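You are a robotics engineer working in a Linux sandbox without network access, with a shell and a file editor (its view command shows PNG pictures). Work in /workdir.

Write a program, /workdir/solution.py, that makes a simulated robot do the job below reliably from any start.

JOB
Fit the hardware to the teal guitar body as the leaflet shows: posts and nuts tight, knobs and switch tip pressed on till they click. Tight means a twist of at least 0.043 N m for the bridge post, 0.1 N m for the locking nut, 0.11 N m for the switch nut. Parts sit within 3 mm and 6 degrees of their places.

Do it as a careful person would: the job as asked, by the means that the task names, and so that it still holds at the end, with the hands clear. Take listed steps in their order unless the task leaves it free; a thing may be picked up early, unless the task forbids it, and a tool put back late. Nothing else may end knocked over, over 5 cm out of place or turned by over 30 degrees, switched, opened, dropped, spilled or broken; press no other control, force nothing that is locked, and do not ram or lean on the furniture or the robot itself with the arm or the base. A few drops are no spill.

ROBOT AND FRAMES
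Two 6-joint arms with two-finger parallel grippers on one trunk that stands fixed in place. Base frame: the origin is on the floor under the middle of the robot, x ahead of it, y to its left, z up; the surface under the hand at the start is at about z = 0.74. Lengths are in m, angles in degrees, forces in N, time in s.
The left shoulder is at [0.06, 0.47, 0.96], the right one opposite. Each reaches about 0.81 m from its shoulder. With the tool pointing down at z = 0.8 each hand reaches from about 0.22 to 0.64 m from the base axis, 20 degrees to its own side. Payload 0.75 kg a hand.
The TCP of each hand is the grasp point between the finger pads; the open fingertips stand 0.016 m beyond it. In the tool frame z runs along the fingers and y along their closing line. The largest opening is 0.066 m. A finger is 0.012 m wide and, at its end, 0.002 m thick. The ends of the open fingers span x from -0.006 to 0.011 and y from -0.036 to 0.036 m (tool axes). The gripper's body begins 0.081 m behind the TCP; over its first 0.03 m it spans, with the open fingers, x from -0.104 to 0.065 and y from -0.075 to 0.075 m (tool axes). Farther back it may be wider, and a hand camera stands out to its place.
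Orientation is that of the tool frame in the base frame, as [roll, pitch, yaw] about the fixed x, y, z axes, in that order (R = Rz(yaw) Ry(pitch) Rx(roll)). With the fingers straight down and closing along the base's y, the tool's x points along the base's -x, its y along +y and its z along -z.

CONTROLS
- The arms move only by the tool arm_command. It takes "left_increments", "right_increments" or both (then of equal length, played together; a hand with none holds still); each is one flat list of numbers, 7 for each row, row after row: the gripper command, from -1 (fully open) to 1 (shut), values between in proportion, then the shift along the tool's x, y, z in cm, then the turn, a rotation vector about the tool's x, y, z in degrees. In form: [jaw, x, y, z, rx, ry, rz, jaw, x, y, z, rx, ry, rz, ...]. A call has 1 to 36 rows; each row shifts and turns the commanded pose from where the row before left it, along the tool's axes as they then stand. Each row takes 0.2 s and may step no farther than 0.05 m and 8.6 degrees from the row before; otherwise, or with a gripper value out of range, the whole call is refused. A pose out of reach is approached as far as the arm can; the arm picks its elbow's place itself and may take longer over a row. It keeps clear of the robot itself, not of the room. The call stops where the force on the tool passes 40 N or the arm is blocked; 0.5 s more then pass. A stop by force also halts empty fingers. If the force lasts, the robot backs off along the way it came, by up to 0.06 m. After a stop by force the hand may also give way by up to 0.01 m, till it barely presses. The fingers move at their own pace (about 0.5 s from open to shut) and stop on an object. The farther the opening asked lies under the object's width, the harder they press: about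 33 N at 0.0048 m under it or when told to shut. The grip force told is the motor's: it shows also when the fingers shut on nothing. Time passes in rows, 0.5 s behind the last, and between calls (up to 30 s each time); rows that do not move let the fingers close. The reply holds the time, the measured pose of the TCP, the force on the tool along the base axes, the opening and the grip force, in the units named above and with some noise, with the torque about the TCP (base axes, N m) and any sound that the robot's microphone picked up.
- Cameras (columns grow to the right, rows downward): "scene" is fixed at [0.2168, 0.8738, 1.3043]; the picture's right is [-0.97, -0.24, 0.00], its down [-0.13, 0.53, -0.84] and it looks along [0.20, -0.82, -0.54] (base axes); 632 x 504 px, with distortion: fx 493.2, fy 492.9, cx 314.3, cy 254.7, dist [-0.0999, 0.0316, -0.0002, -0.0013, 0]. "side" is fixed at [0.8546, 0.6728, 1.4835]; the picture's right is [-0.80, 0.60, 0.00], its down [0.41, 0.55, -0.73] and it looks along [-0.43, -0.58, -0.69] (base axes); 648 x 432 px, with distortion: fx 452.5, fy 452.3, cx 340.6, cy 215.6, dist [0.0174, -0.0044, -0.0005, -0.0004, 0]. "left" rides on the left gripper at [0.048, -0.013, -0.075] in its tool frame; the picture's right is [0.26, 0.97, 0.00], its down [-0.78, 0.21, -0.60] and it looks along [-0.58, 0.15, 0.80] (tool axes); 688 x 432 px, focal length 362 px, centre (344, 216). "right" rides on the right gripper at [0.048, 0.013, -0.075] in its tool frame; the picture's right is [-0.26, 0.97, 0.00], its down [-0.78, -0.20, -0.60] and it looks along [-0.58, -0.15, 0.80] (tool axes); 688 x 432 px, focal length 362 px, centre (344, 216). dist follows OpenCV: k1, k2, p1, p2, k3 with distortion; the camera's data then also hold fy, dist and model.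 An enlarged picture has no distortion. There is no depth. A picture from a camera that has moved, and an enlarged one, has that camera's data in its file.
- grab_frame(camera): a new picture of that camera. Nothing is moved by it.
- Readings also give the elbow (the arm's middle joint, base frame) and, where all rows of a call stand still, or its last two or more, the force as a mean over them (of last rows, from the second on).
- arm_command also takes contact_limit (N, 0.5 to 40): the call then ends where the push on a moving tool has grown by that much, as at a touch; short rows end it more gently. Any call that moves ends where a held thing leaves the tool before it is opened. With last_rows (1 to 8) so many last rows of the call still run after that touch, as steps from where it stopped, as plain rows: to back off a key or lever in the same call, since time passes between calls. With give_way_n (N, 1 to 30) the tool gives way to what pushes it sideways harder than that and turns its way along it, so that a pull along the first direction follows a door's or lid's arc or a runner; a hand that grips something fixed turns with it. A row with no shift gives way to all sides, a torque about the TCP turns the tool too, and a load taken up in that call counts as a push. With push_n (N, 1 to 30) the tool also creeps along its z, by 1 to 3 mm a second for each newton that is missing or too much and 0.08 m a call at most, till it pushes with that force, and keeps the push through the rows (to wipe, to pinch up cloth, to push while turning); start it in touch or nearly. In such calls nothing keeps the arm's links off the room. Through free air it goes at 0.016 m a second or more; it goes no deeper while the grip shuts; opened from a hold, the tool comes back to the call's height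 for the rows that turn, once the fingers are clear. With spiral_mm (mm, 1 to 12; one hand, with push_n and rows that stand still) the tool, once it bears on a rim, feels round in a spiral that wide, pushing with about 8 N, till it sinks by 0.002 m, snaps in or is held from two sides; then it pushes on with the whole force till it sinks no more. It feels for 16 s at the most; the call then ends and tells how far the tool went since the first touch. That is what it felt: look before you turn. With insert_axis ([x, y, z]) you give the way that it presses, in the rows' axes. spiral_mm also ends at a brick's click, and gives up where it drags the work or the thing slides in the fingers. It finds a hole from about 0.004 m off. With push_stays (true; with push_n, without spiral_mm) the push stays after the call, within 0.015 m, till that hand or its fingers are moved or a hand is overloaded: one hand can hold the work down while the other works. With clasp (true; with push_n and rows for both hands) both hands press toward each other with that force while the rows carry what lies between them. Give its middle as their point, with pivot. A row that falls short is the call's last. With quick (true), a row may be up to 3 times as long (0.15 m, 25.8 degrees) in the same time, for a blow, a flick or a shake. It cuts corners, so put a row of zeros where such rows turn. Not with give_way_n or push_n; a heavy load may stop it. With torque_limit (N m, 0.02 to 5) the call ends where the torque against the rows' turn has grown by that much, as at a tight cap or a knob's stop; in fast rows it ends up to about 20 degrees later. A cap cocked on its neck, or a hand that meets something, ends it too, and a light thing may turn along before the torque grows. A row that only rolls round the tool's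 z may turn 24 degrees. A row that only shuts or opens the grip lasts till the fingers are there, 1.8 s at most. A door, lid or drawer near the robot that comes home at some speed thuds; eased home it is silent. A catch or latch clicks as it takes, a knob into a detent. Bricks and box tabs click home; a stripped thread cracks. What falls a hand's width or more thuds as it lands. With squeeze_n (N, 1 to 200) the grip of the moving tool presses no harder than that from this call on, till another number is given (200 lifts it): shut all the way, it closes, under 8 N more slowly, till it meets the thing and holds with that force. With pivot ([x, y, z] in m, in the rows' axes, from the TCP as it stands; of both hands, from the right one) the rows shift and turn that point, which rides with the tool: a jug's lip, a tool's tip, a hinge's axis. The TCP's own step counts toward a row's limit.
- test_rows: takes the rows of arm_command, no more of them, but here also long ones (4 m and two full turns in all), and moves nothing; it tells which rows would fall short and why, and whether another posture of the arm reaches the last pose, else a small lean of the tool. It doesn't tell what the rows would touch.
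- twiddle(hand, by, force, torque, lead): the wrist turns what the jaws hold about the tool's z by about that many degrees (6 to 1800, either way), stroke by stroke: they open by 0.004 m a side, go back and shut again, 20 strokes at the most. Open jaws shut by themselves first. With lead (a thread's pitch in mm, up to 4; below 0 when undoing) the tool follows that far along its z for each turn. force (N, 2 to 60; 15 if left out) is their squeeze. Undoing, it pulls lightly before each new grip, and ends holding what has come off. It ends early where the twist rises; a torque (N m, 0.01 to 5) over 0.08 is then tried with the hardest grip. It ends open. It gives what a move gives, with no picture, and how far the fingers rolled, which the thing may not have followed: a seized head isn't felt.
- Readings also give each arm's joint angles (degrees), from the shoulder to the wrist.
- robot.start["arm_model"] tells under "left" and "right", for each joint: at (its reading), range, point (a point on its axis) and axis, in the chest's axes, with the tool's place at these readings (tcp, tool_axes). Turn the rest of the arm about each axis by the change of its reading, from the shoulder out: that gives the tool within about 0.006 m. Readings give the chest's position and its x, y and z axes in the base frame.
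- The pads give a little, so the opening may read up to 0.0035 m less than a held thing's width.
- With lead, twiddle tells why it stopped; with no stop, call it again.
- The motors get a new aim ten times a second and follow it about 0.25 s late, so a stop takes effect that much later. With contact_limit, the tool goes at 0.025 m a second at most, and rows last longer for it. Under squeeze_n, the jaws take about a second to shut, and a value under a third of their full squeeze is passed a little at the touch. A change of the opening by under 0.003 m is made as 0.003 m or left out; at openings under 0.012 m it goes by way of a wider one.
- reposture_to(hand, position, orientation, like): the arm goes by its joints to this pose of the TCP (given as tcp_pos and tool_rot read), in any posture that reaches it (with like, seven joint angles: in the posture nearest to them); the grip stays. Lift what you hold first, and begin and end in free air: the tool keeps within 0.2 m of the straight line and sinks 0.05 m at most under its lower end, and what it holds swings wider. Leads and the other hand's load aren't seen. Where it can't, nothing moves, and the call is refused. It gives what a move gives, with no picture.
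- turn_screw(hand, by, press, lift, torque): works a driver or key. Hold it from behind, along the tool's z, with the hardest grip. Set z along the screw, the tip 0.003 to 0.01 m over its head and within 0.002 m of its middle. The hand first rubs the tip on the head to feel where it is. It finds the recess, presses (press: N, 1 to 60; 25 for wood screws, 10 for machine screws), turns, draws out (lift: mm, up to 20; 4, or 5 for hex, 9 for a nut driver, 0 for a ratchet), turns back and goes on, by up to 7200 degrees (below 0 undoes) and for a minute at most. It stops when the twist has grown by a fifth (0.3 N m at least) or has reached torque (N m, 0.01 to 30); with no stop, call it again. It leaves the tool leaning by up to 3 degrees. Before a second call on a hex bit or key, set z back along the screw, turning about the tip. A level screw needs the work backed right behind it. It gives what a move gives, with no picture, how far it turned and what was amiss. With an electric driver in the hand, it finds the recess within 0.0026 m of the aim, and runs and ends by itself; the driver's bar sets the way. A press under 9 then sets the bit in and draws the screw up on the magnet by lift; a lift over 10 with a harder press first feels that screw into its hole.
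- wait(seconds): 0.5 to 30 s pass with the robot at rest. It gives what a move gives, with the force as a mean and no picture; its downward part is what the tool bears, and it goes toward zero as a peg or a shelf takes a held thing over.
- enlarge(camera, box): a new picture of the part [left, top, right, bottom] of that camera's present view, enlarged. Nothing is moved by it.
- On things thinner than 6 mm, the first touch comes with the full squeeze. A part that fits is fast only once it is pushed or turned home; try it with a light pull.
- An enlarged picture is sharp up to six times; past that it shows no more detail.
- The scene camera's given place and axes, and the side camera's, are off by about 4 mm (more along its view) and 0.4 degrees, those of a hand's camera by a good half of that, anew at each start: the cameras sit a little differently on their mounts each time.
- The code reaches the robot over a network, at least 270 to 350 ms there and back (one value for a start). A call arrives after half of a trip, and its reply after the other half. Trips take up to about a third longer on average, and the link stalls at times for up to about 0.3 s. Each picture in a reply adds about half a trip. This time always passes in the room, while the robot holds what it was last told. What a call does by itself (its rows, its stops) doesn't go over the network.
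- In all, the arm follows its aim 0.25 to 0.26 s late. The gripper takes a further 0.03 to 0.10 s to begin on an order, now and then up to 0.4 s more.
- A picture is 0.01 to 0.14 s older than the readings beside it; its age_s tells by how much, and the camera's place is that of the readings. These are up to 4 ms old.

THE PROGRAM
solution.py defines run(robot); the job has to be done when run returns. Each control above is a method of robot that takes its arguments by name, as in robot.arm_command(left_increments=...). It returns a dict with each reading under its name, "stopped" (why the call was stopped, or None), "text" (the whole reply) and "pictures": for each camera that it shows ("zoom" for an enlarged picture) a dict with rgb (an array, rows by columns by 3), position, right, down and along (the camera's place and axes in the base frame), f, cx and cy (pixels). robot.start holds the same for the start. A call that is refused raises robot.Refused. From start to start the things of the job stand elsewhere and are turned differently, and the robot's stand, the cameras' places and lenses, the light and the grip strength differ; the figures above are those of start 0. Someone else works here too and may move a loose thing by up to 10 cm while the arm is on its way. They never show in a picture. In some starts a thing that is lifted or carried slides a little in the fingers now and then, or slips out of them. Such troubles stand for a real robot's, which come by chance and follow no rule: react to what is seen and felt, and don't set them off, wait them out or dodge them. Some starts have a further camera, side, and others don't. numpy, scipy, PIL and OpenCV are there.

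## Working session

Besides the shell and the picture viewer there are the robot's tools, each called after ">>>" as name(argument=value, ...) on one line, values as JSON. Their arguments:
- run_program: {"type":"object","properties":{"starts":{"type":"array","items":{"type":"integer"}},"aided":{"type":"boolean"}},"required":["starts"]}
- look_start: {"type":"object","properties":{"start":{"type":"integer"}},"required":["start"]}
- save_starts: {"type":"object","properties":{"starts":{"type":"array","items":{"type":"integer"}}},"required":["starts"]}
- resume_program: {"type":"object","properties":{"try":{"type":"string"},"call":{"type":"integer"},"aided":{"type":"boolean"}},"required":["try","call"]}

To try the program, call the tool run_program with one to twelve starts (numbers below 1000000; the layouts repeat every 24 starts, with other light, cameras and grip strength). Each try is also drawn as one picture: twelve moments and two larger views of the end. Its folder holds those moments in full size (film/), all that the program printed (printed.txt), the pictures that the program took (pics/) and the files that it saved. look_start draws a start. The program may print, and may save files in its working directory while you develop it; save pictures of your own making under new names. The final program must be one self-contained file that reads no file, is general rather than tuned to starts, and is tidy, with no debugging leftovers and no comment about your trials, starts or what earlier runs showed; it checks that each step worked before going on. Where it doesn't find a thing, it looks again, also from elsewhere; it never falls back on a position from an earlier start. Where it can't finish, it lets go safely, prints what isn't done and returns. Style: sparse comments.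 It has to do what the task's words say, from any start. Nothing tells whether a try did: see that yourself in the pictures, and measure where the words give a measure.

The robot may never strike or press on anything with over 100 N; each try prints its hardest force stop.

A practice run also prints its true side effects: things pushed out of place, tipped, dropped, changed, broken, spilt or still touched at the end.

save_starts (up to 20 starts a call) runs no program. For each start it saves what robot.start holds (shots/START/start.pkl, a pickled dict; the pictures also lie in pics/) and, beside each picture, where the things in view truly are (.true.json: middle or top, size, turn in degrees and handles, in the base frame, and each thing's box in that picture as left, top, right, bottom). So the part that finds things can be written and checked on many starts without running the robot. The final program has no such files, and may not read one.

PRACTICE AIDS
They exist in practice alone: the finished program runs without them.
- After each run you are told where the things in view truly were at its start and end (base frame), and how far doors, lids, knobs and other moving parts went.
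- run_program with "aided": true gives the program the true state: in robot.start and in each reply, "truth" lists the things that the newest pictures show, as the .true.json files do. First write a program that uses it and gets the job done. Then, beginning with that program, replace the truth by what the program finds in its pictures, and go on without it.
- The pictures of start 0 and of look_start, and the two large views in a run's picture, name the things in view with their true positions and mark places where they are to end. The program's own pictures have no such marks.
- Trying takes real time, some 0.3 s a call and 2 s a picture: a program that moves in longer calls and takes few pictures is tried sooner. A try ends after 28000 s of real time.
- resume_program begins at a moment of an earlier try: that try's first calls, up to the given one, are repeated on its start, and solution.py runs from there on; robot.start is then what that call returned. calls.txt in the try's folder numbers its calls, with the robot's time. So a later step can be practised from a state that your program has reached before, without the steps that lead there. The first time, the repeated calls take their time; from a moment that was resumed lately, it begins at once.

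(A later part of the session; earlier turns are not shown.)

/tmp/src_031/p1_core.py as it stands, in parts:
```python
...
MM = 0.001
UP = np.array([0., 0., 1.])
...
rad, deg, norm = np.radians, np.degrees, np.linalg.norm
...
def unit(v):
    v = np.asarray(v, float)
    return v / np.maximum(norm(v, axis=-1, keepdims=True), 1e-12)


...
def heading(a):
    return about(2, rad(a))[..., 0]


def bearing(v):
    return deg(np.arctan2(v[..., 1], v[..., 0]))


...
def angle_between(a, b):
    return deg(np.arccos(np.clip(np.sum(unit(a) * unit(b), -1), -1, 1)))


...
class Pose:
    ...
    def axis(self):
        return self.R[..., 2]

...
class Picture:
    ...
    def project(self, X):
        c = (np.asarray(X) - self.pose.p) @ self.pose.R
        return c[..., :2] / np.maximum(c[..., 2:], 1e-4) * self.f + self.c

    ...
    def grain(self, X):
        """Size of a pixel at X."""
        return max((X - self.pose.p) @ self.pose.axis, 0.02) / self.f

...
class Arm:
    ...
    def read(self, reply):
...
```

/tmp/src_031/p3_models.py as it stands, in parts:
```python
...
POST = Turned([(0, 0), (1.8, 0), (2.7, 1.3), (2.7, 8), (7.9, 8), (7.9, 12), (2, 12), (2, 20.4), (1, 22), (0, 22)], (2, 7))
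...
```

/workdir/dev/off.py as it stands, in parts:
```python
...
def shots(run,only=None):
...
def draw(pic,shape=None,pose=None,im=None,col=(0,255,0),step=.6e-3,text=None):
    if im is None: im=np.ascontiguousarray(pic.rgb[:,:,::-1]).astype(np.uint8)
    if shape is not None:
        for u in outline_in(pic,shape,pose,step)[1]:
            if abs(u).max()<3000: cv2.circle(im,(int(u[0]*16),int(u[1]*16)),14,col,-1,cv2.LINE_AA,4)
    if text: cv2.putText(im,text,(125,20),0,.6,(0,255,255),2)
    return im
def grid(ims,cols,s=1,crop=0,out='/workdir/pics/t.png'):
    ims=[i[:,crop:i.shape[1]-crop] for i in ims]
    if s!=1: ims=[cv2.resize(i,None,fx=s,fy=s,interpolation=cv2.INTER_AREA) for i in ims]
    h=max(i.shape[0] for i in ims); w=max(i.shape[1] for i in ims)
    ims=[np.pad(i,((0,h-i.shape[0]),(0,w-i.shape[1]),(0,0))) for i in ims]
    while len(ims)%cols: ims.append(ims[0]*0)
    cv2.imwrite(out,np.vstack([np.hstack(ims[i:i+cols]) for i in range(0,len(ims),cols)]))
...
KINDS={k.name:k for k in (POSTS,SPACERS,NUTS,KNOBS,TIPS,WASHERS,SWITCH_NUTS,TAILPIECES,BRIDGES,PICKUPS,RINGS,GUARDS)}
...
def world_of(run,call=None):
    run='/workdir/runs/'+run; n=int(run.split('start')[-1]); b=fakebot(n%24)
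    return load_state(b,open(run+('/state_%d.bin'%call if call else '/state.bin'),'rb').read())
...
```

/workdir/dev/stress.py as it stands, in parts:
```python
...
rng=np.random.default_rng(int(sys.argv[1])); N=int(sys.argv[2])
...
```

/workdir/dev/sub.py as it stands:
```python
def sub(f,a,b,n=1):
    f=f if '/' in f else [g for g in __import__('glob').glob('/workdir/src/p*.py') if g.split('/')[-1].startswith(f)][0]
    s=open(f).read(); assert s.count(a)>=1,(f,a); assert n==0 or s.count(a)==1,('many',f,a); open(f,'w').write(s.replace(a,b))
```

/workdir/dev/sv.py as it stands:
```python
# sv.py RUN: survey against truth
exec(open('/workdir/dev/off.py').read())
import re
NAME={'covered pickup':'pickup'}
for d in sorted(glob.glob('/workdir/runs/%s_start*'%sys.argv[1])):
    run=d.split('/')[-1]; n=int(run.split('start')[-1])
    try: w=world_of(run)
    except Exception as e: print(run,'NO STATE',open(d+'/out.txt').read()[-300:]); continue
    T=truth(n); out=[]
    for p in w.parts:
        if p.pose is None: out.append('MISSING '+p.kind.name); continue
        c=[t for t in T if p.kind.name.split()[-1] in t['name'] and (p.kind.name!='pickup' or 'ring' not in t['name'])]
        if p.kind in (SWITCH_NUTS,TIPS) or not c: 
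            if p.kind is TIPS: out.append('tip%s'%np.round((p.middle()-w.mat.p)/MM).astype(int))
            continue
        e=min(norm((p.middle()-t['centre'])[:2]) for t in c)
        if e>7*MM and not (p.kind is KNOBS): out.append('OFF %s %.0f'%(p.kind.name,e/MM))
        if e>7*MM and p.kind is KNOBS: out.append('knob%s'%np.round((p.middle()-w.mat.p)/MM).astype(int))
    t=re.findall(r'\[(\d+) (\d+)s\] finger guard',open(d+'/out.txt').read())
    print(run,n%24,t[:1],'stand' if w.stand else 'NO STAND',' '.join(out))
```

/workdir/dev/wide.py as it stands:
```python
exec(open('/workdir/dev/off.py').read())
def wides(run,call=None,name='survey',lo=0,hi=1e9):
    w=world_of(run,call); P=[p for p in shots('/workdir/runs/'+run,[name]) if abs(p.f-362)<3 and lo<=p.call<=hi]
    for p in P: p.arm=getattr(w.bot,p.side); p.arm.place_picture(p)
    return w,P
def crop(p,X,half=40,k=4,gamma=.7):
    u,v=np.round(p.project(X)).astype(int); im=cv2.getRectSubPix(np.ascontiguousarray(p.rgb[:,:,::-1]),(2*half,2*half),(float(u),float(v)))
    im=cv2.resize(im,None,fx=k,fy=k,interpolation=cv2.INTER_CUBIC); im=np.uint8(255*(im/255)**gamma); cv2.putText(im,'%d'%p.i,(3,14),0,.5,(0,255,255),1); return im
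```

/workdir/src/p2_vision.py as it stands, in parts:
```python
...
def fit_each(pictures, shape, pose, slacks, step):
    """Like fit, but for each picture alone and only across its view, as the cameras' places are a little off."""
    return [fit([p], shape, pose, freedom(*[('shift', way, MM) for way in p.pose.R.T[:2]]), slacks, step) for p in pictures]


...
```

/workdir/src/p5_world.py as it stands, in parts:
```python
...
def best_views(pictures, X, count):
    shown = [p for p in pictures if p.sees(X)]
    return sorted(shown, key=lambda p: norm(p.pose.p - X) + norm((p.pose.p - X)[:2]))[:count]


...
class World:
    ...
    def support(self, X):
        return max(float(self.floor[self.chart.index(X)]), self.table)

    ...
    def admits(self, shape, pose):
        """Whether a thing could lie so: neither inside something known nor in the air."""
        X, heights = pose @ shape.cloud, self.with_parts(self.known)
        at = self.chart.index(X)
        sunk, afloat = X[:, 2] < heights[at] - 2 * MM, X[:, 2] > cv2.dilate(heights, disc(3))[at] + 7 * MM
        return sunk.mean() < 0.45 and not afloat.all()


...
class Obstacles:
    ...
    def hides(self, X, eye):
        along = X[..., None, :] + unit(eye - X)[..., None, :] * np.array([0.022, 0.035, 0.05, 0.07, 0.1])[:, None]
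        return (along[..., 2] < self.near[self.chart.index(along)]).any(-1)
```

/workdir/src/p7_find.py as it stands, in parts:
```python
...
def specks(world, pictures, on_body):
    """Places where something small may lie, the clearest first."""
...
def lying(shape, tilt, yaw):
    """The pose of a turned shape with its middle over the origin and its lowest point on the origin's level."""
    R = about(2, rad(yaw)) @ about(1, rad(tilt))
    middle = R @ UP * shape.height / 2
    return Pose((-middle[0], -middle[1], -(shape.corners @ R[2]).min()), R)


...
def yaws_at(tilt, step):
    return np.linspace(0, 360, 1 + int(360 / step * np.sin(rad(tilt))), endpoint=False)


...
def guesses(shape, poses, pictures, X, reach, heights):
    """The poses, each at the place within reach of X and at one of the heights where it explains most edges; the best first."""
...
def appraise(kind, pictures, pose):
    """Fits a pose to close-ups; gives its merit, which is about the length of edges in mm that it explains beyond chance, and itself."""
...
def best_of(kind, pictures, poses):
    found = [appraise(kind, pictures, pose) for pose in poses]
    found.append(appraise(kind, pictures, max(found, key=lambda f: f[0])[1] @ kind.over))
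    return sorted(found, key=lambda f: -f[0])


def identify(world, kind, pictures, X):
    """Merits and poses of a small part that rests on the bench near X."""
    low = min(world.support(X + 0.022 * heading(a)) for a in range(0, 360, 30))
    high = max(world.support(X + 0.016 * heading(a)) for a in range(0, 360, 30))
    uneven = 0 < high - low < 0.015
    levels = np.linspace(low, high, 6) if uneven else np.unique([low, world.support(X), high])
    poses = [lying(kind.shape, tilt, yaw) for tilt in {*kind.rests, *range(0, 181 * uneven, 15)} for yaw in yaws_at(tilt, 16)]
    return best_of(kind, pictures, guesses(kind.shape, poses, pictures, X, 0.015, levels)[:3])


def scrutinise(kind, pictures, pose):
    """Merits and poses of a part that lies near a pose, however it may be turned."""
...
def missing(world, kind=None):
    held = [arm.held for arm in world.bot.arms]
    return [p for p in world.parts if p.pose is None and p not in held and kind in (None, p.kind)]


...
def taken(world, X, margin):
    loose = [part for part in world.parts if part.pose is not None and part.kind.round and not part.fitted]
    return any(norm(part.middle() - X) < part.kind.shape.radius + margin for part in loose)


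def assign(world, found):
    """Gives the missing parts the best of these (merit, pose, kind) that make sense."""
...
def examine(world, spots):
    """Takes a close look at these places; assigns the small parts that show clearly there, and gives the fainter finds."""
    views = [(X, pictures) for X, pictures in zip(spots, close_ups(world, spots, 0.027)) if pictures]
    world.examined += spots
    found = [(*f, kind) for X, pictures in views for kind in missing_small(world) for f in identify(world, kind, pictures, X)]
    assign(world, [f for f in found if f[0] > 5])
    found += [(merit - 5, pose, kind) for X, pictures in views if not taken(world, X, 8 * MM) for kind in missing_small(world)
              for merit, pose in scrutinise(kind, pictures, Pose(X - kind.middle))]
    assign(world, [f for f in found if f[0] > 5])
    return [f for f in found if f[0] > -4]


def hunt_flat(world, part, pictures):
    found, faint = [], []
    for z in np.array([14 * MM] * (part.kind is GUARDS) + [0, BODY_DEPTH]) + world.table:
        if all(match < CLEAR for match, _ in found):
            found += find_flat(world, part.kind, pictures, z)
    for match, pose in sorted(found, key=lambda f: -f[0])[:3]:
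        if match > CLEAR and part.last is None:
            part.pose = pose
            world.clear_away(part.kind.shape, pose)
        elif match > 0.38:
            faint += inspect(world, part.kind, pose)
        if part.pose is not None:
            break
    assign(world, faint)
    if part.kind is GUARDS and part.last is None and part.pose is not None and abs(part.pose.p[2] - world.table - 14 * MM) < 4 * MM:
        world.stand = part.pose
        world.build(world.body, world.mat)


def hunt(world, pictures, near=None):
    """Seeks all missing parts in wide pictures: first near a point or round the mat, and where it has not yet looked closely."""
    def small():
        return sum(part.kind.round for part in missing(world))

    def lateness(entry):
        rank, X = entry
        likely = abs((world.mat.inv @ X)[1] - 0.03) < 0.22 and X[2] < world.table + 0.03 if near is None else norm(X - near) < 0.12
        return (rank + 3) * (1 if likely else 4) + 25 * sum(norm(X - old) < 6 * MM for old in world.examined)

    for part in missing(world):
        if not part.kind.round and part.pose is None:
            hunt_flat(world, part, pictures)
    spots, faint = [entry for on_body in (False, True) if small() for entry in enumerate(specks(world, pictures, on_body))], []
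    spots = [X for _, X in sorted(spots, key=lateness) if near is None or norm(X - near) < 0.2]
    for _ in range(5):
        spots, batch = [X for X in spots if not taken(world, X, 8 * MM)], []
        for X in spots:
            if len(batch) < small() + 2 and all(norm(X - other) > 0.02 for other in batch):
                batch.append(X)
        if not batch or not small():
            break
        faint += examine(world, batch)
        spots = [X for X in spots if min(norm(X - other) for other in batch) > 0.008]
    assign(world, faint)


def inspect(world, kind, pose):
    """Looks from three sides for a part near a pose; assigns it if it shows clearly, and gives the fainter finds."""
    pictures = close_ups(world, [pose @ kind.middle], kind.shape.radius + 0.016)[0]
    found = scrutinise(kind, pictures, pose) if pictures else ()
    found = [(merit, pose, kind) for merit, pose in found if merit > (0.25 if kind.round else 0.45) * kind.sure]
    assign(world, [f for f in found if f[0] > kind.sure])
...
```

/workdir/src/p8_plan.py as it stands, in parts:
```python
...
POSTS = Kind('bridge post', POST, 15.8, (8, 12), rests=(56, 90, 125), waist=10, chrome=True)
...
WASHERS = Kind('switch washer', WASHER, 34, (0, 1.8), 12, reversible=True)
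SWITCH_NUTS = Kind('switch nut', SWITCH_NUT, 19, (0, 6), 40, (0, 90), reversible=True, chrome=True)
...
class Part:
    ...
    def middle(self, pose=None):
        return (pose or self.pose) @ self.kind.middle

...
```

```bash
cd /workdir; OMP_NUM_THREADS=1 python dev/sv.py 032; cut -c1-260 /tmp/stress1.txt | head -60
```

```text
032_start101 5 [('231', '436')] stand OFF finger guard 8 OFF pickup ring 10 OFF pickup ring 8 OFF pickup 8 OFF pickup 10 OFF tailpiece 11 OFF bridge 9 OFF bridge post 10 OFF bridge post 10 OFF spacer 9 OFF spacer 10 OFF locking nut 11 OFF locking nut 12 knob[-103  121    8] knob[ 9 85  8] knob[-148  151    4] knob[-186   63   -3] tip[139 -29   4] OFF switch washer 9
032_start102 6 [('251', '480')] stand OFF finger guard 13 OFF pickup ring 11 OFF pickup ring 11 OFF pickup 11 OFF pickup 11 OFF tailpiece 11 OFF bridge 12 OFF bridge post 10 OFF bridge post 10 OFF spacer 9 OFF spacer 11 OFF locking nut 10 OFF locking nut 9 knob[45 64  8] knob[-163   14   -3] knob[-179  -41   -3] knob[153  30   4] tip[ 90 -52  -5] OFF switch washer 10
032_start106 10 [('235', '423')] stand OFF finger guard 8 OFF bridge post 8 OFF bridge post 7 OFF spacer 7 OFF locking nut 9 OFF locking nut 8 knob[94 75  8] knob[-34  85   8] knob[188  -9  -2] tip[133  71   5]
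032_start111 15 [('238', '465')] stand knob[113 134   6] knob[-184  142   -2] tip[179  33  -4]
032_start112 16 [('233', '429')] stand OFF pickup 7 OFF tailpiece 8 OFF bridge 7 knob[113  45   7] knob[-182   78   -2] tip[188 -15  -4]
032_start115 19 [('306', '592')] stand OFF bridge post 165 knob[-180 -100   -2] knob[232   7  -2] tip[123  72   5]
032_start117 21 [('295', '590')] stand MISSING bridge post knob[130  62   9] knob[-169  -46   -3] tip[-115  -26    4]
032_start119 23 [('223', '438')] stand knob[-77  69   7] knob[-34  64   7] tip[199  96  -5]
032_start96 0 [('234', '428')] stand OFF spacer 8 OFF locking nut 7 OFF locking nut 7 knob[203  38  -2] knob[-175   91   -2] knob[212 -48  -2] tip[-72 169  -5]
032_start97 1 [('235', '459')] stand OFF finger guard 10 OFF pickup 8 OFF tailpiece 8 knob[-181   81   -2] knob[118 -37   3] tip[ 39 -47  -5]
032_start98 2 [('257', '522')] stand OFF bridge post 8 OFF bridge post 8 OFF spacer 8 OFF locking nut 8 knob[17 90  7] knob[-141  120    8] knob[-180   65   -2] knob[-144  -45   -2] tip[-11 169  -4] OFF switch washer 7
032_start99 3 [('231', '421')] stand knob[22 54  8] knob[183 -29  -3] tip[223  16  -4]
done 031_start28 0
done 031_start28 1
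long 031_start28 body switch tip at [625. 177. 745.] mat [185. -84.  -5.] body [182. 155. -44.] tilt 90 yaw -34 l lean23 roll0 skew0 w9.4 at[2. 0. 7.] room13 -> [466. 334. 755.] 9+0s | l lean45 roll0 skew0 w9.4 at[-0.  0.  7.] room16 -> [468. 332. 750.] 6+0s |
done 031_start28 2
done 031_start31 0
done 031_start31 1
FAIL 031_start31 body bridge at [681. -65. 745.] mat [ 198. -376.   -5.] body [ 194. -138.  -45.] tilt 0 yaw -95 NO PLAN
done 031_start31 2
done 031_start33 0
FAIL 031_start33 body bridge post at [ 506. -106.  782.] mat [  25. -471.   31.] body [  20. -234.   -8.] tilt 90 yaw 121 NO PLAN
```

```bash
cd /workdir && for s in 115 117; do echo == $s; grep -v "travel" runs/032_start$s/out.txt | cut -c1-330 | head -60; done
```

```text
== 115
[158 241s]   take_bearings 120s  
[158 241s]       assign 0 top [] -> []
[158 241s]       assign 0 top [] -> []
[158 241s]       assign 0 top [] -> []
[158 241s]       assign 0 top [] -> []
[158 241s]       assign 0 top [] -> []
[158 241s]       assign 0 top [] -> []
[158 241s]       assign 0 top [] -> []
[216 354s]       assign 11 top [('knob', 79), ('knob', 79)] -> [('spacer', 'P[315.1  95.1 743.7] tilt 0.4 yaw -0.1'), ('spacer', 'P[443.3 421.4 752.7] tilt 0.8 yaw 0.0'), ('locking nut', 'P[496.4 431.  755.3] tilt 0.9 yaw 0.3'), ('locking nut', 'P[569.7 488.2 747.6] tilt 88.8 yaw -102.3'), ('knob', 'P[304.6 215.1 747.1] tilt 0.7
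[216 354s]       assign 11 top [('knob', 79), ('knob', 79)] -> []
[216 354s]     examine 113s ((78.89, P[298.8 350.4 740.2] tilt 0.3 yaw 0.1, knob), (30.47, P[571.4 494.  747.2] tilt 88.8 yaw -102.3, locking nut), (79.23, P[304.5 215.1 740.1] tilt 0.7 yaw -0.3, knob), (72.91, P[298.6 438.1 739.4] tilt 0.0 yaw 0.8, knob), (47.03, P[443.3 421.3 748.7] tilt 0.8 yaw 0.0, spacer), (31.98, P[443.5 4
[250 462s]       assign 5 top [('knob', 95), ('switch tip', 36)] -> [('knob', 'P[716.9 321.7 746.8] tilt 0.8 yaw -0.6'), ('switch tip', 'P[608.1 387.3 754.1] tilt 87.6 yaw 67.0')]
[250 462s]       assign 5 top [('knob', 95), ('switch tip', 36)] -> []
[250 462s]     examine 108s ((95.2, P[716.8 321.7 739.6] tilt 0.8 yaw -0.6, knob), (11.54, P[716.7 321.8 750.7] tilt 178.5 yaw 179.3, knob), (36.05, P[604.2 380.  753.8] tilt 87.6 yaw 67.0, switch tip), (9.446, P[611.7 393.2 753.8] tilt 88.3 yaw -131.3, switch tip), (6.262, P[611.7 393.3 753.3] tilt 85.8 yaw 55.0, switch tip), (
[272 506s]       assign 2 top [('bridge post', 26), ('bridge post', 6)] -> [('bridge post', 'P[310.6 278.5 747.6] tilt 91.4 yaw -69.7')]
[272 506s]       assign 2 top [('bridge post', 26), ('bridge post', 6)] -> []
[272 506s]     examine 44s ((25.5, P[314.  268.  747.9] tilt 91.4 yaw -69.7, bridge post), (5.62, P[307.8 287.1 747.6] tilt 89.0 yaw 111.9, bridge post)) 
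[288 542s]       assign 0 top [] -> []
[288 542s]       assign 0 top [] -> []
[288 542s]     examine 36s () 
[306 592s]       assign 0 top [] -> []
[306 592s]       assign 0 top [] -> []
[306 592s]     examine 50s () 
[306 592s]       assign 30 top [('knob', 95), ('knob', 79)] -> [('bridge post', 'P[681.9 204.7 747.8] tilt 53.2 yaw 0.0')]
[306 592s]   hunt 351s  
[306 592s] finger guard (array([ 626.76, -267.23,  754.93]), 0)
[306 592s] pickup ring (array([ 493.54, -290.32,  743.01]), 0)
[306 592s] pickup ring (array([ 725.49, -305.96,  743.08]), 0)
[306 592s] pickup (array([ 371.16, -241.1 ,  752.47]), 0)
[306 592s] pickup (array([ 340.12, -315.85,  752.84]), 0)
[306 592s] tailpiece (array([ 467.03, -461.35,  746.45]), 0)
[306 592s] bridge (array([ 358.84, -453.74,  744.07]), 0)
[306 592s] bridge post (array([310.58, 278.49, 747.63]), 91)
[306 592s] bridge post (array([681.88, 204.66, 747.75]), 53)
[306 592s] spacer (array([315.09,  95.05, 743.68]), 0)
[306 592s] spacer (array([443.28, 421.4 , 752.75]), 1)
[306 592s] locking nut (array([496.37, 431.  , 755.28]), 1)
[306 592s] locking nut (array([569.74, 488.22, 747.65]), 89)
[306 592s] knob (array([304.58, 215.06, 747.11]), 1)
[306 592s] knob (array([298.77, 350.32, 747.24]), 0)
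[306 592s] knob (array([298.56, 438.11, 746.64]), 0)
[306 592s] knob (array([716.86, 321.72, 746.79]), 1)
[306 592s] switch tip (array([608.06, 387.34, 754.12]), 88)
[306 592s] switch washer (array([484.8 , 315.21, 758.1 ]), 0)
[306 592s] switch nut (array([542.8, 315.4, 760.2]), 0)
[307 600s] USAGE 310 MB 102 s
== 117
[159 251s]   take_bearings 126s  
[159 251s]       assign 0 top [] -> []
[159 251s]       assign 0 top [] -> []
[159 251s]       assign 0 top [] -> []
[159 251s]       assign 0 top [] -> []
[159 251s]       assign 0 top [] -> []
[159 251s]       assign 0 top [] -> []
[159 251s]       assign 0 top [] -> []
[217 364s]       assign 21 top [('knob', 102), ('knob', 101)] -> [('bridge post', 'P[278.5 365.8 748.5] tilt 89.7 yaw -174.8'), ('spacer', 'P[519.5 169.5 745.2] tilt 0.8 yaw 0.4'), ('spacer', 'P[391.3 259.3 754.8] tilt 1.4 yaw -0.7'), ('locking nut', 'P[263.6 238.9 746.5] tilt 177.3 yaw -177.0'), ('locking nut', 'P[695.4 262.2 7
[217 364s]       assign 21 top [('knob', 102), ('knob', 101)] -> []
[217 364s]     examine 113s ((51.65, P[391.3 259.2 750.8] tilt 1.4 yaw -0.7, spacer), (38.36, P[391.3 259.3 758.5] tilt 178.7 yaw 179.5, spacer), (14.3, P[263.1 238.2 760. ] tilt 175.9 yaw 62.9, bridge post), (4.367, P[264.2 239.9 740.4] tilt 7.3 yaw -120.0, bridge post), (62.49, P[263.4 238.7 752.4] tilt 177.3 yaw -177.0, locki
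[242 453s]       assign 3 top [('switch tip', 33), ('switch tip', 5)] -> [('switch tip', 'P[316.2 190.1 754.6] tilt 86.2 yaw 77.4')]
[242 453s]       assign 3 top [('switch tip', 33), ('switch tip', 5)] -> []
[242 453s]     examine 89s ((32.51, P[314.4 182.1 754.1] tilt 86.2 yaw 77.4, switch tip), (5.19, P[317.3 197.  754.3] tilt 87.9 yaw -97.6, switch tip), (5.134, P[317.9 197.1 754.2] tilt 89.1 yaw 78.0, switch tip), (3.397, P[317.4 196.4 753.2] tilt 80.1 yaw -97.7, switch tip)) 
[260 500s]       assign 0 top [] -> []
[260 500s]       assign 0 top [] -> []
[260 500s]     examine 47s () 
[278 550s]       assign 0 top [] -> []
[278 550s]       assign 0 top [] -> []
[278 550s]     examine 50s () 
[295 590s]       assign 0 top [] -> []
[295 590s]       assign 0 top [] -> []
[295 590s]     examine 40s () 
[295 590s]       assign 31 top [('knob', 102), ('knob', 101)] -> []
[295 590s]   hunt 339s  
[295 590s] finger guard (array([ 538.98, -363.1 ,  755.81]), 0)
[295 590s] pickup ring (array([ 422.95, -342.19,  744.34]), 0)
[295 590s] pickup ring (array([ 361.53, -431.1 ,  744.4 ]), 0)
[295 590s] pickup (array([ 566.65, -566.53,  753.17]), 0)
[295 590s] pickup (array([ 319.31, -505.13,  753.16]), 0)
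[295 590s] tailpiece (array([ 696.98, -382.13,  748.08]), 0)
[295 590s] bridge (array([ 293.52, -334.24,  744.48]), 0)
[295 590s] bridge post (array([278.48, 365.83, 748.45]), 90)
[295 590s] bridge post None
[295 590s] spacer (array([519.49, 169.54, 745.23]), 1)
[295 590s] spacer (array([391.26, 259.29, 754.75]), 1)
[295 590s] locking nut (array([263.64, 238.87, 746.46]), 177)
[295 590s] locking nut (array([695.36, 262.22, 748.25]), 1)
[295 590s] knob (array([561.26, 278.8 , 759.34]), 0)
[295 590s] knob (array([262.04, 279.39, 747.63]), 0)
[295 590s] knob (array([262.21, 170.96, 747.77]), 0)
[295 590s] knob (array([575.62, 364.41, 755.25]), 39)
[295 590s] switch tip (array([316.2 , 190.13, 754.62]), 86)
[295 590s] switch washer (array([430.84, 216.58, 759.47]), 0)
[295 590s] switch nut (array([488.84, 216.93, 761.57]), 0)
[296 600s] USAGE 337 MB 104 s
```

```bash
cd /workdir && cat > /tmp/a.py <<'EOF'
exec(open('/workdir/dev/wide.py').read())
ims=[]
for run,X in (('032_start115',(526,263,748)),('032_start117',(456,349,759))):
    X=np.array(X)*MM; w,P=wides(run)
    for p in w.parts:
        if p.kind.round and p.kind not in (WASHERS,SWITCH_NUTS): p.pose=None
    S=specks(w,P,False); print(run,len(S),[(i,np.round(s/MM).tolist()) for i,s in enumerate(S) if norm((s-X)[:2])<0.03])
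    print([np.round(s[:2]/MM).astype(int).tolist() for s in S[:40]])
    ims+=[crop(p,X,30,4) for p in best_views(P,X,5)]
    E=[p for p in shots('/workdir/runs/'+run,['examine']) if abs(p.project(X)-(344,216)).max()<150]
    print([p.i for p in E])
    for p in E: p.arm=getattr(w.bot,p.side)
    if E: print([(round(m),np.round(q@POSTS.middle/MM),round(angle_between(q.axis,UP))) for m,q in identify(w,POSTS,E[:3],X)])
    ims+=[cv2.resize(draw(p)[:,128:-128],(240,240)) for p in E[:5]]+[ims[0]*0]*(5-len(E[:5]))
grid(ims,5)
EOF
OMP_NUM_THREADS=1 python /tmp/a.py
```

```text
032_start115 56 [(10, [526.0, 264.0, 746.0])]
[[568, 485], [314, 95], [296, 344], [306, 211], [298, 357], [442, 422], [300, 432], [495, 426], [298, 442], [610, -227], [526, 264], [749, -722], [673, 217], [294, 466], [682, 195], [444, -558], [718, 318], [352, -625], [604, 378], [296, 414], [613, 394], [686, 168], [312, 277], [700, 190], [672, -198], [640, -579], [412, -657], [404, -561], [412, -555], [642, -543], [682, 129], [400, -645], [301, -662], [401, -624], [342, 287], [360, -648], [343, 450], [336, -656], [724, -664], [379, -651]]
[36, 47, 68]
[(0, array([528., 263., 748.]), 89), (-9, array([528., 265., 748.]), 94), (-24, array([528., 265., 748.]), 122), (-25, array([524., 264., 748.]), 55)]
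032_start117 56 [(6, [454.0, 356.0, 757.0])]
[[392, 258], [262, 235], [572, 370], [517, 168], [258, 277], [280, 363], [454, 356], [262, 166], [694, 265], [265, 177], [588, 364], [234, 370], [798, 676], [565, 275], [704, -813], [318, 196], [307, 183], [241, 381], [512, -324], [559, 360], [625, -280], [589, -608], [576, 345], [403, -647], [325, 186], [637, 715], [357, -653], [464, -729], [709, 721], [739, 694], [382, -239], [387, -664], [516, 718], [357, -722], [388, -746], [504, 706], [397, -760], [679, -759], [426, 177], [571, 190]]
[48, 59, 63]
[(17, array([456., 349., 759.]), 91), (1, array([456., 347., 759.]), 89), (-23, array([456., 350., 754.]), 60), (-28, array([455., 361., 759.]), 75)]
```

View /workdir/pics/t.png

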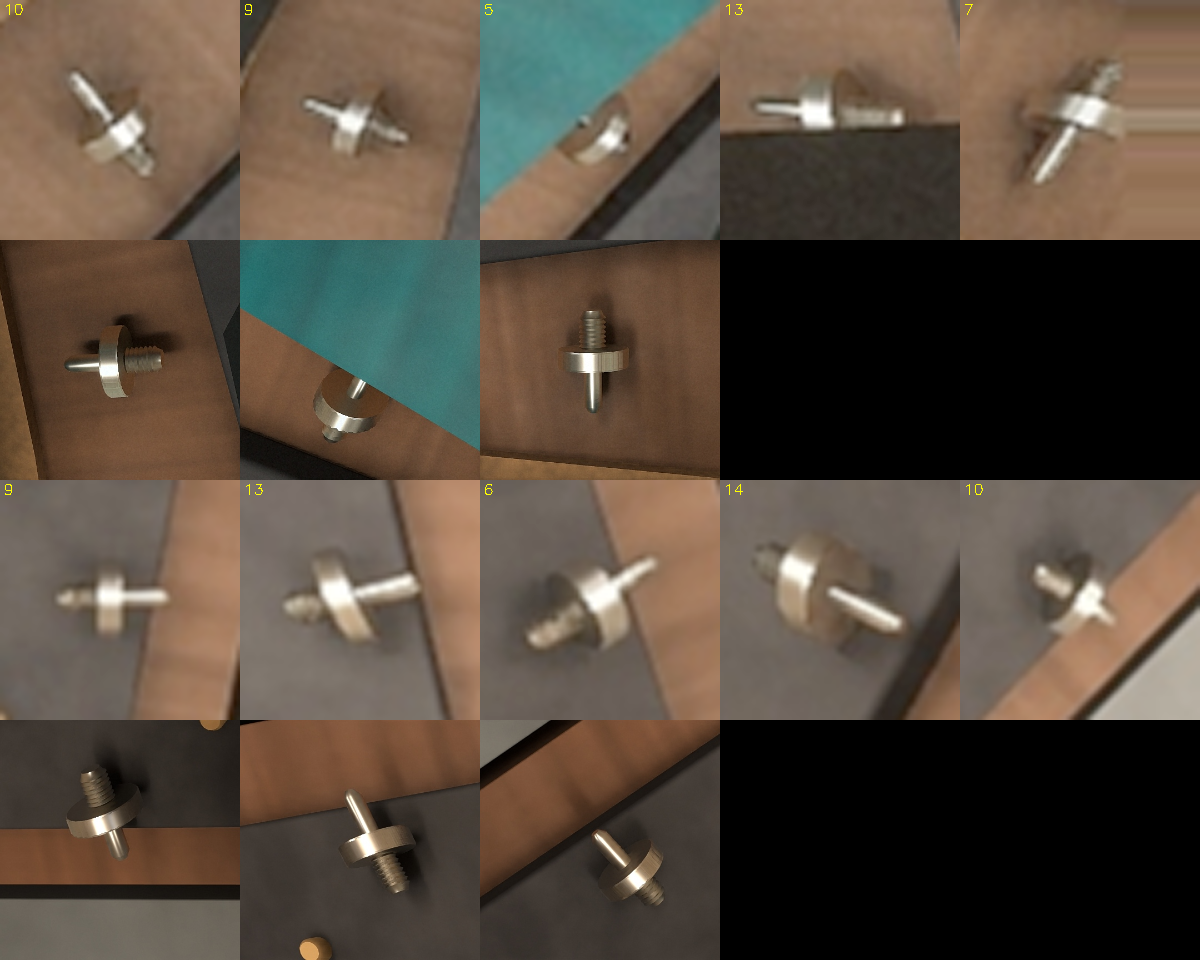

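```bash
cd /workdir && cat > /tmp/a.py <<'EOF'
exec(open('/workdir/dev/wide.py').read())
run='032_start117'; w,P=wides(run)
for p in w.parts:
    if p.kind.round and p.kind not in (WASHERS,SWITCH_NUTS): p.pose=None
X=specks(w,P,False)[6]
E=[p for p in shots('/workdir/runs/'+run,['examine']) if p.i in (48,59,63)]
show=lambda F:[(round(m),np.round(q@POSTS.middle/MM).tolist(),round(angle_between(q.axis,UP)),round(bearing(q.axis))) for m,q in F]
print(X,show(identify(w,POSTS,E,X)))
print(show(scrutinise(POSTS,E,Pose(X-POSTS.middle))))
F=identify(w,POSTS,E,np.array([456,349,759])*MM); print(show(F)); print(w.admits(POST,F[0][1]))
print([round(m,2) for _,m,_ in fit_each(E,POST,F[0][1],(0.9,0.6,0.4,0.3),MM)])
poses = [lying(POST, tilt, yaw) for tilt in {*POSTS.rests, *range(0, 181, 15)} for yaw in yaws_at(tilt, 16)]
G=guesses(POST,poses,E,X,0.015,np.linspace(w.table,w.mat.p[2],6)); print(show([appraise(POSTS,E,g) for g in G[:10]]))
grid([draw(p,POST,F[0][1]) for p in E],3,1,128)
EOF
OMP_NUM_THREADS=1 python /tmp/a.py; sed -n 9,12p runs/032_start117/out.txt | cut -c1-50; grep -n "examine 113" runs/032_start117/out.txt | tr '(' '\n' | grep post
```

```text
[0.45 0.36 0.76] [(-23, [456.0, 350.0, 754.0], 60, 107), (-24, [460.0, 350.0, 755.0], 60, -1), (-25, [462.0, 370.0, 756.0], 124, -89), (-29, [457.0, 348.0, 753.0], 122, -76)]
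[(16, [456.0, 349.0, 759.0], 91, 100), (1, [456.0, 347.0, 759.0], 89, -80), (-23, [456.0, 350.0, 754.0], 59, 107), (-25, [462.0, 369.0, 758.0], 124, -89), (-26, [457.0, 350.0, 751.0], 3, -14), (-26, [455.0, 349.0, 754.0], 61, -169), (-32, [454.0, 355.0, 757.0], 4, 38)]
[(17, [456.0, 349.0, 759.0], 91, 100), (1, [456.0, 347.0, 759.0], 89, -80), (-23, [456.0, 350.0, 754.0], 60, 108), (-28, [455.0, 361.0, 759.0], 75, -81)]
True
[0.64, 0.44, 0.54]
[(-23, [456.0, 350.0, 754.0], 60, 107), (-24, [460.0, 350.0, 755.0], 60, -1), (-25, [462.0, 370.0, 756.0], 124, -89), (-9, [456.0, 350.0, 759.0], 82, 97), (-27, [460.0, 350.0, 753.0], 58, 14), (-34, [445.0, 370.0, 756.0], 125, -93), (-29, [455.0, 360.0, 759.0], 75, -81), (-28, [459.0, 350.0, 751.0], 121, -179), (-35, [467.0, 361.0, 753.0], 78, -98), (1, [456.0, 347.0, 759.0], 89, -80)]
[111 193s]     travel 7s  left q[  69.   60.   34.
[115 197s]     travel 4s  left q[  49.   38.   73.
[119 204s]       travel 7s  left q[  5. -10.  95. 
[120 207s]     travel 11s  right q[ 45.  32.  79. 
14.3, P[263.1 238.2 760. ] tilt 175.9 yaw 62.9, bridge post), 
4.367, P[264.2 239.9 740.4] tilt 7.3 yaw -120.0, bridge post), 
23.28, P[289.4 364.5 748.2] tilt 89.7 yaw -174.8, bridge post), 
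8.779, P[269.6 367.  748.5] tilt 90.7 yaw 3.1, bridge post), 
-3.999, P[261.6 169.7 742. ] tilt 7.9 yaw 60.3, bridge post), 
-3.174, P[561.3 279.1 754. ] tilt 2.2 yaw 0.1, bridge post), 
```

```bash
cd /workdir && cat dev/mkset.py dev/evalset.py dev/mkguess.py; ls -la /tmp/set_*.pkl | wc -l; grep -h USAGE runs/031_start*/out.txt; cat dev/devrun.py; cut -c1-300 /tmp/stress1.txt | tail -n +11
```

```text
# groups of close-ups with labels -> /tmp/set_RUN.pkl
exec(open('/workdir/dev/wide.py').read())
NAMES={'bridge post':'bridge post','brass spacer':'spacer','locking nut':'locking nut','control knob':'knob'}
for run in sys.argv[1:]:
    w,P=wides(run)
    if not P: continue
    L=log_of(run); end=min(int(f.split('_')[-1][:-4]) for f in glob.glob('/workdir/runs/'+run+'/state_*.bin'))
    T={}
    for l in L[:150]:
        for t in l['r'].get('truth',[]):
            if t['name'] in NAMES: T[tuple(np.round(t['centre'],2))]=(NAMES[t['name']],np.array(t['centre']))
    T=list(T.values())+[(p.kind.name,p.middle()) for p in w.parts if p.kind in (KNOBS,TIPS) and p.pose is not None]
    w.parts=[p for p in w.parts if not p.kind.round or p.kind in (WASHERS,SWITCH_NUTS)]
    S=specks(w,P,False)+specks(w,P,True); C=[p for p in shots('/workdir/runs/'+run,['examine']) if p.call<end]
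    out=[]; used=set()
    for X in S:
        v=[p for p in C if p.i not in used and norm(p.project(X)-(344,216))*p.grain(X)<.012][:3]
        if len(v)<2: continue
        used|={p.i for p in v}; t=min(T,key=lambda t:norm((t[1]-X)[:2])); lab=t[0] if norm((t[1]-X)[:2])<.021 else None
        out.append((X,[p.i for p in v],lab,t[1]))
    pickle.dump(out,open('/tmp/set_%s.pkl'%run,'wb')); print(run,len(S),len(out),sum(o[2] is not None for o in out),flush=True)
exec(open('/workdir/dev/wide.py').read())
def views(kind,pictures,pose,sig,slacks):
    out=[]
    for p in pictures:
        ways=freedom(('shift',p.pose.R[:,0],sig),('shift',p.pose.R[:,1],sig))
        seen,match,_=fit([p],kind.shape,pose,ways,slacks,MM)
        out.append((match,p.sees(outline_in(p,kind.shape,pose,MM)[0]).sum(),norm(seen.p-pose.p)/MM))
    return np.array(out)
def joint(kind,pictures,pose):
    # alternate: shared pose, per-view camera shifts
    real=[p.pose for p in pictures]
    for slacks in ((0.9,0.6),(0.5,0.35)):
        for p in pictures:
            seen=fit([p],kind.shape,pose,freedom(('shift',p.pose.R[:,0],MM),('shift',p.pose.R[:,1],MM)),slacks,MM)[0]; p.pose=p.pose+(pose.p-seen.p)
        pose=fit(pictures,kind.shape,pose,any_way(MM,10),slacks,MM,pose@kind.middle)[0]
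    out=views(kind,pictures,pose,.3*MM,(.3,)); out[:,2]=[norm(p.pose.p-r.p)/MM for p,r in zip(pictures,real)]
    for p,r in zip(pictures,real): p.pose=r
    return out,pose
res=[]
for run in sys.argv[2:]:
    if not glob.glob('/tmp/set_%s.pkl'%run): continue
    w=world_of(run); G=pickle.load(open('/tmp/set_%s.pkl'%run,'rb')); Q=pickle.load(open('/tmp/guess_%s.pkl'%run,'rb')); C={p.i:p for p in shots('/workdir/runs/'+run,['examine'])}
    for (X,ii,lab,T),q in zip(G,Q):
        P=[C[i] for i in ii]; row={}
        for k,poses in q.items():
            kind=KINDS[k]; r=[]
            for p in poses:
                m,pose=appraise(kind,P,Pose(*p)); v=views(kind,P,pose,MM,(.9,.6,.4,.3)); j,pj=joint(kind,P,Pose(*p))
                r.append(dict(old=m,v=v,j=j,mid=pose@kind.middle,tilt=angle_between(pose.axis,UP),jtilt=angle_between(pj.axis,UP),ok=w.support(pose@kind.middle)))
            row[k]=r
        tall=float(cv2.dilate(w.hull,disc(4))[Chart(0,4*MM).index(X)])-w.table
        res.append(dict(run=run,X=X,ii=ii,lab=lab,T=T,row=row,tall=tall))
pickle.dump(res,open(sys.argv[1],'wb'))
exec(open('/workdir/dev/wide.py').read())
best_of=lambda kind,pictures,poses:[(p.p,p.R) for p in poses]
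for run in sys.argv[1:]:
    if not glob.glob('/tmp/set_%s.pkl'%run): continue
    t=time.time(); w=world_of(run); G=pickle.load(open('/tmp/set_%s.pkl'%run,'rb')); C={p.i:p for p in shots('/workdir/runs/'+run,['examine'])}; out=[]
    for X,ii,lab,T in G:
        out.append({k.name:identify(w,k,[C[i] for i in ii],X) for k in (POSTS,SPACERS,NUTS,KNOBS,TIPS)})
    pickle.dump(out,open('/tmp/guess_%s.pkl'%run,'wb')); print(run,round(time.time()-t),flush=True)
20
[1646 3159s] USAGE 467 MB 244 s
[1635 3002s] USAGE 389 MB 187 s
[1670 2990s] USAGE 373 MB 176 s
[1782 3326s] USAGE 445 MB 227 s
[1987 3677s] USAGE 388 MB 333 s
[1355 2653s] USAGE 407 MB 217 s
[1748 3116s] USAGE 421 MB 180 s
[1637 3216s] USAGE 445 MB 230 s
[1655 3040s] USAGE 385 MB 190 s
[1959 3802s] USAGE 493 MB 305 s
[1724 3017s] USAGE 378 MB 265 s
[2211 4121s] USAGE 546 MB 311 s

# ---- dev harness
import pickle, time, traceback
np.set_printoptions(precision=2, suppress=True, linewidth=200)
CAL = {18: ([0.23,0.35,-0.19,0.05,0.00,-2.76,1.92,-0.90,0.45,-0.06,-0.17,0.08],[0.26,0.06,0.08,-1.54,0.74,0.15,5.41,1.06,-2.84,0.08,0.02,0.01])}
OUT = open('out.txt', 'w')
SHOTS, LOG = [], []
NOW = [0., 0]
def say(*a):
    print('[%d %.0fs]' % (NOW[1], NOW[0]), *a, file=OUT, flush=True)
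def setcal(b, n):
    for arm, c in zip(b.arms, CAL[n]):
        arm.offset = rad(c[:6]); arm.mount = np.r_[np.array(c[6:9]) / 1000, rad(c[9:])]
def keep(name, pic, **kw):
    cv2.imwrite('s%03d_%s.jpg' % (len(SHOTS), name), pic.rgb[:, :, ::-1], [cv2.IMWRITE_JPEG_QUALITY, 97])
    SHOTS.append(dict(name=name, p=pic.pose.p, R=pic.pose.R, f=pic.f, c=pic.c, q=pic.q, side=pic.arm.side, opening=pic.opening, tool=(pic.tool.p, pic.tool.R), call=NOW[1], fingers=pic.fingers, **kw))
    return pic
_call = Bot.call
def call(self, name, **kw):
    aims = [a.aim.copy() for a in self.arms]
    r = _call(self, name, **kw)
    NOW[1] += 1
    NOW[0] = r.get('clock', NOW[0])
    LOG.append(dict(name=name, kw=kw, r={k: v for k, v in r.items() if k not in ('pictures',)}, aims=aims, qs=[a.q.copy() for a in self.arms], n=NOW[1]))
    extra = [l for l in r.get('text', '').split('\n') if l and not l.startswith(('clock', 'left_', 'right_', 'chest', 'truth')) and 'joints allow' not in l]
    if extra and name not in ('enlarge', 'grab_frame'): say('   >>', name, ' | '.join(extra)[:400])
    return r
Bot.call = call
def dump():
    pickle.dump(LOG, open('log.pkl', 'wb')); pickle.dump(SHOTS, open('shots.pkl', 'wb'))
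def run(robot):
    try:
        main(robot)
    except Exception:
        say(traceback.format_exc())
    finally:
        dump()
done 031_start33 1
```

```bash
cd /workdir && cat > dev/posts.py <<'EOF'
# recall of identify on true parts of a kind, from recorded close-ups
exec(open('/workdir/dev/wide.py').read())
if len(sys.argv)>2 and sys.argv[2]!='-': exec(open(sys.argv[2]).read())
kind=KINDS[sys.argv[1]]; rng=np.random.default_rng(0); res=[]; t0=time.time()
EXTRA={'032_start115':[(528,263,748)],'032_start117':[(456,349,759)]} if kind is POSTS else {}
for d in sorted(sum([glob.glob('/workdir/runs/%s_start*'%r) for r in sys.argv[3:]],[])):
    run=d.split('/')[-1]; w=world_of(run); C=shots(d,['examine'])
    T=[p.middle() for p in w.parts if p.kind is kind and p.pose is not None]+[np.array(x)*MM for x in EXTRA.get(run,[])]
    w.parts=[p for p in w.parts if not p.kind.round]; out=[]
    for X in T:
        v=[p for p in C if p.call<400 and norm(p.project(X)-(344,216))*p.grain(X)<.016][:3]
        if len(v)<2: continue
        Y=X+heading(rng.uniform(0,360))*rng.uniform(3,9)*MM; Y[2]=w.support(Y)+6*MM
        m,q=identify(w,kind,v,Y)[0]; out.append('%.0f(t%.0f e%.0f)'%(m,angle_between(q.axis,UP),norm(q@kind.middle-X)/MM)); res.append(m)
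    print(run[-3:],' '.join(out),end=' | ')
print('\n',np.round(np.sort(res)[:12]),'%.0fs'%(time.time()-t0))
EOF
pkill -f stress.py; cat /tmp/stress1.txt | tail -n +11 | cut -c1-300; OMP_NUM_THREADS=1 python dev/posts.py "bridge post" - 032 031
```

```text
done 031_start33 1
FAIL 031_start33 body locking nut at [627.  17. 749.] mat [ 146. -349.   -2.] body [ 140. -111.  -41.] tilt 90 yaw -16 NO PLAN
t28 27(t89 e0) 18(t89 e0) | t31 23(t89 e0) 21(t89 e0) | t33 29(t90 e0) 23(t91 e0) | t34 21(t90 e0) | t40 23(t89 e1) 19(t92 e1) | t41 11(t90 e1) 24(t90 e1) | t42 29(t123 e2) 24(t90 e0) | t43 17(t90 e0) 15(t90 e0) | t61 25(t90 e0) 19(t89 e0) | t63 30(t91 e0) 22(t90 e1) | t69 29(t90 e0) 15(t95 e1) | t71 26(t91 e0) 30(t123 e0) | 101 29(t89 e0) 22(t90 e0) | 102 28(t89 e0) 23(t90 e0) | 106 26(t90 e0) 25(t90 e0) | 111 30(t92 e1) 12(t90 e3) | 112 22(t90 e1) 11(t89 e2) | 115 25(t91 e0) -2(t89 e14) 0(t89 e1) | 117 22(t90 e0) 16(t91 e1) | 119 33(t123 e0) 22(t91 e0) | t96 24(t89 e0) 20(t90 e0) | t97 16(t90 e1) 22(t91 e0) | t98 31(t90 e0) 27(t90 e1) | t99 15(t88 e0) 22(t91 e0) | 
 [-2.  0. 11. 11. 12. 15. 15. 15. 16. 16. 17. 18.] 31s
```

```bash
cd /workdir && cat > /tmp/e.py <<'EOF'
exec(open('/workdir/dev/sub.py').read())
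sub('p7','''for yaw in yaws_at(tilt, 16)]
    return best_of(kind, pictures, guesses(kind.shape, poses, pictures, X, 0.015, levels)[:3])
''','''
             for yaw in yaws_at(tilt, 10 if tilt == 90 else 16)]
    poses = guesses(kind.shape, poses, pictures, X, 0.015, levels)
    level_ones = [pose for pose in poses[3:] if abs(pose.axis[2]) < 0.01 or abs(pose.axis[2]) > 0.999]
    return best_of(kind, pictures, poses[:3] + level_ones[:1 + 2 * uneven])
''')
sub('p7',"*range(0, 181 * uneven, 15)} \n","*range(0, 181 * uneven, 15)}\n")
sub('p7','''        spots = [X for X in spots if min(norm(X - other) for other in batch) > 0.008]
    assign(world, faint)
''','''        spots = [X for X in spots if min(norm(X - other) for other in batch) > 0.008]
    checked = []
    for _, pose, kind in sorted(faint, key=lambda f: -f[0]):
        X = pose @ kind.middle
        if missing(world, kind) and len(checked) < 3 and not taken(world, X, 4 * MM) and all(norm(X - old) > 0.01 for old in checked):
            checked.append(X)
            faint += inspect(world, kind, pose)
    assign(world, faint)
''')
sub('p7',"return [f for f in found if f[0] > -4]","return [f for f in found if f[0] > -10]")
sub('p7','''    assign(world, faint)


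def inspect''','''    assign(world, [f for f in faint if f[0] > 0])


def inspect''')
sub('p5','''        along = X[..., None, :] + unit(eye - X)[..., None, :] * np.array([0.022, 0.035, 0.05, 0.07, 0.1])[:, None]
''','''        """Whether something stands between the eye and the near side of a small thing at X."""
        ray = unit(eye - X)[..., None, :]
        along = X[..., None, :] + unit(ray * (1, 1, 0)) * 9 * MM + ray * np.arange(0.022, 0.1, 0.008)[:, None]
''')
EOF
python /tmp/e.py; grep -n "def identify" -A 13 src/p7_find.py;  OMP_NUM_THREADS=1 python dev/posts.py "bridge post" - 032 031; sed -i 's/^print(show(scrutinise.*//; /^F=identify/,$d' /tmp/a.py; OMP_NUM_THREADS=1 python /tmp/a.py; OMP_NUM_THREADS=1 python -c "
exec(open('/workdir/dev/off.py').read())
print({k:round(v.sure) for k,v in KINDS.items()})"
```

```text
154:def identify(world, kind, pictures, X):
155-    """Merits and poses of a small part that rests on the bench near X."""
156-    low = min(world.support(X + 0.022 * heading(a)) for a in range(0, 360, 30))
157-    high = max(world.support(X + 0.016 * heading(a)) for a in range(0, 360, 30))
158-    uneven = 0 < high - low < 0.015
159-    levels = np.linspace(low, high, 6) if uneven else np.unique([low, world.support(X), high])
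160-    poses = [lying(kind.shape, tilt, yaw) for tilt in {*kind.rests, *range(0, 181 * uneven, 15)}
161-             for yaw in yaws_at(tilt, 10 if tilt == 90 else 16)]
162-    poses = guesses(kind.shape, poses, pictures, X, 0.015, levels)
163-    level_ones = [pose for pose in poses[3:] if abs(pose.axis[2]) < 0.01 or abs(pose.axis[2]) > 0.999]
164-    return best_of(kind, pictures, poses[:3] + level_ones[:1 + 2 * uneven])
165-
166-
167-def scrutinise(kind, pictures, pose):
t28 27(t89 e0) 18(t89 e0) | t31 23(t89 e0) 21(t90 e0) | t33 30(t90 e0) 22(t91 e0) | t34 23(t90 e0) | t40 23(t89 e1) 19(t91 e1) | t41 19(t89 e2) 23(t90 e1) | t42 29(t123 e2) 24(t90 e0) | t43 19(t90 e0) 15(t90 e0) | t61 25(t90 e0) 20(t91 e0) | t63 32(t90 e0) 22(t89 e1) | t69 29(t90 e0) 17(t92 e0) | t71 27(t90 e0) 30(t123 e0) | 101 29(t89 e0) 22(t90 e0) | 102 30(t91 e0) 23(t90 e0) | 106 26(t90 e0) 26(t89 e0) | 111 31(t91 e1) 23(t90 e2) | 112 23(t90 e0) 22(t91 e3) | 115 26(t91 e0) 3(t89 e9) 2(t89 e1) | 117 22(t90 e0) 18(t91 e1) | 119 33(t123 e0) 22(t91 e0) | t96 24(t89 e0) 21(t90 e0) | t97 23(t88 e1) 22(t91 e0) | t98 30(t90 e0) 23(t90 e1) | t99 19(t90 e0) 22(t90 e0) | 
 [ 2.  3. 15. 17. 18. 18. 19. 19. 19. 19. 20. 21.] 34s
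[0.45 0.36 0.76] [(18, [456.0, 349.0, 759.0], 91, 101), (16, [456.0, 349.0, 759.0], 91, 100), (1, [456.0, 347.0, 759.0], 89, -80), (1, [456.0, 347.0, 759.0], 89, -80), (-23, [456.0, 350.0, 754.0], 60, 107), (-24, [460.0, 350.0, 755.0], 60, -1), (-27, [461.0, 350.0, 751.0], 91, 11)]
{'bridge post': 16, 'spacer': 24, 'locking nut': 18, 'knob': 33, 'switch tip': 12, 'switch washer': 51, 'switch nut': 36, 'tailpiece': 85, 'bridge': 69, 'pickup': 85, 'pickup ring': 127, 'finger guard': 64}
```

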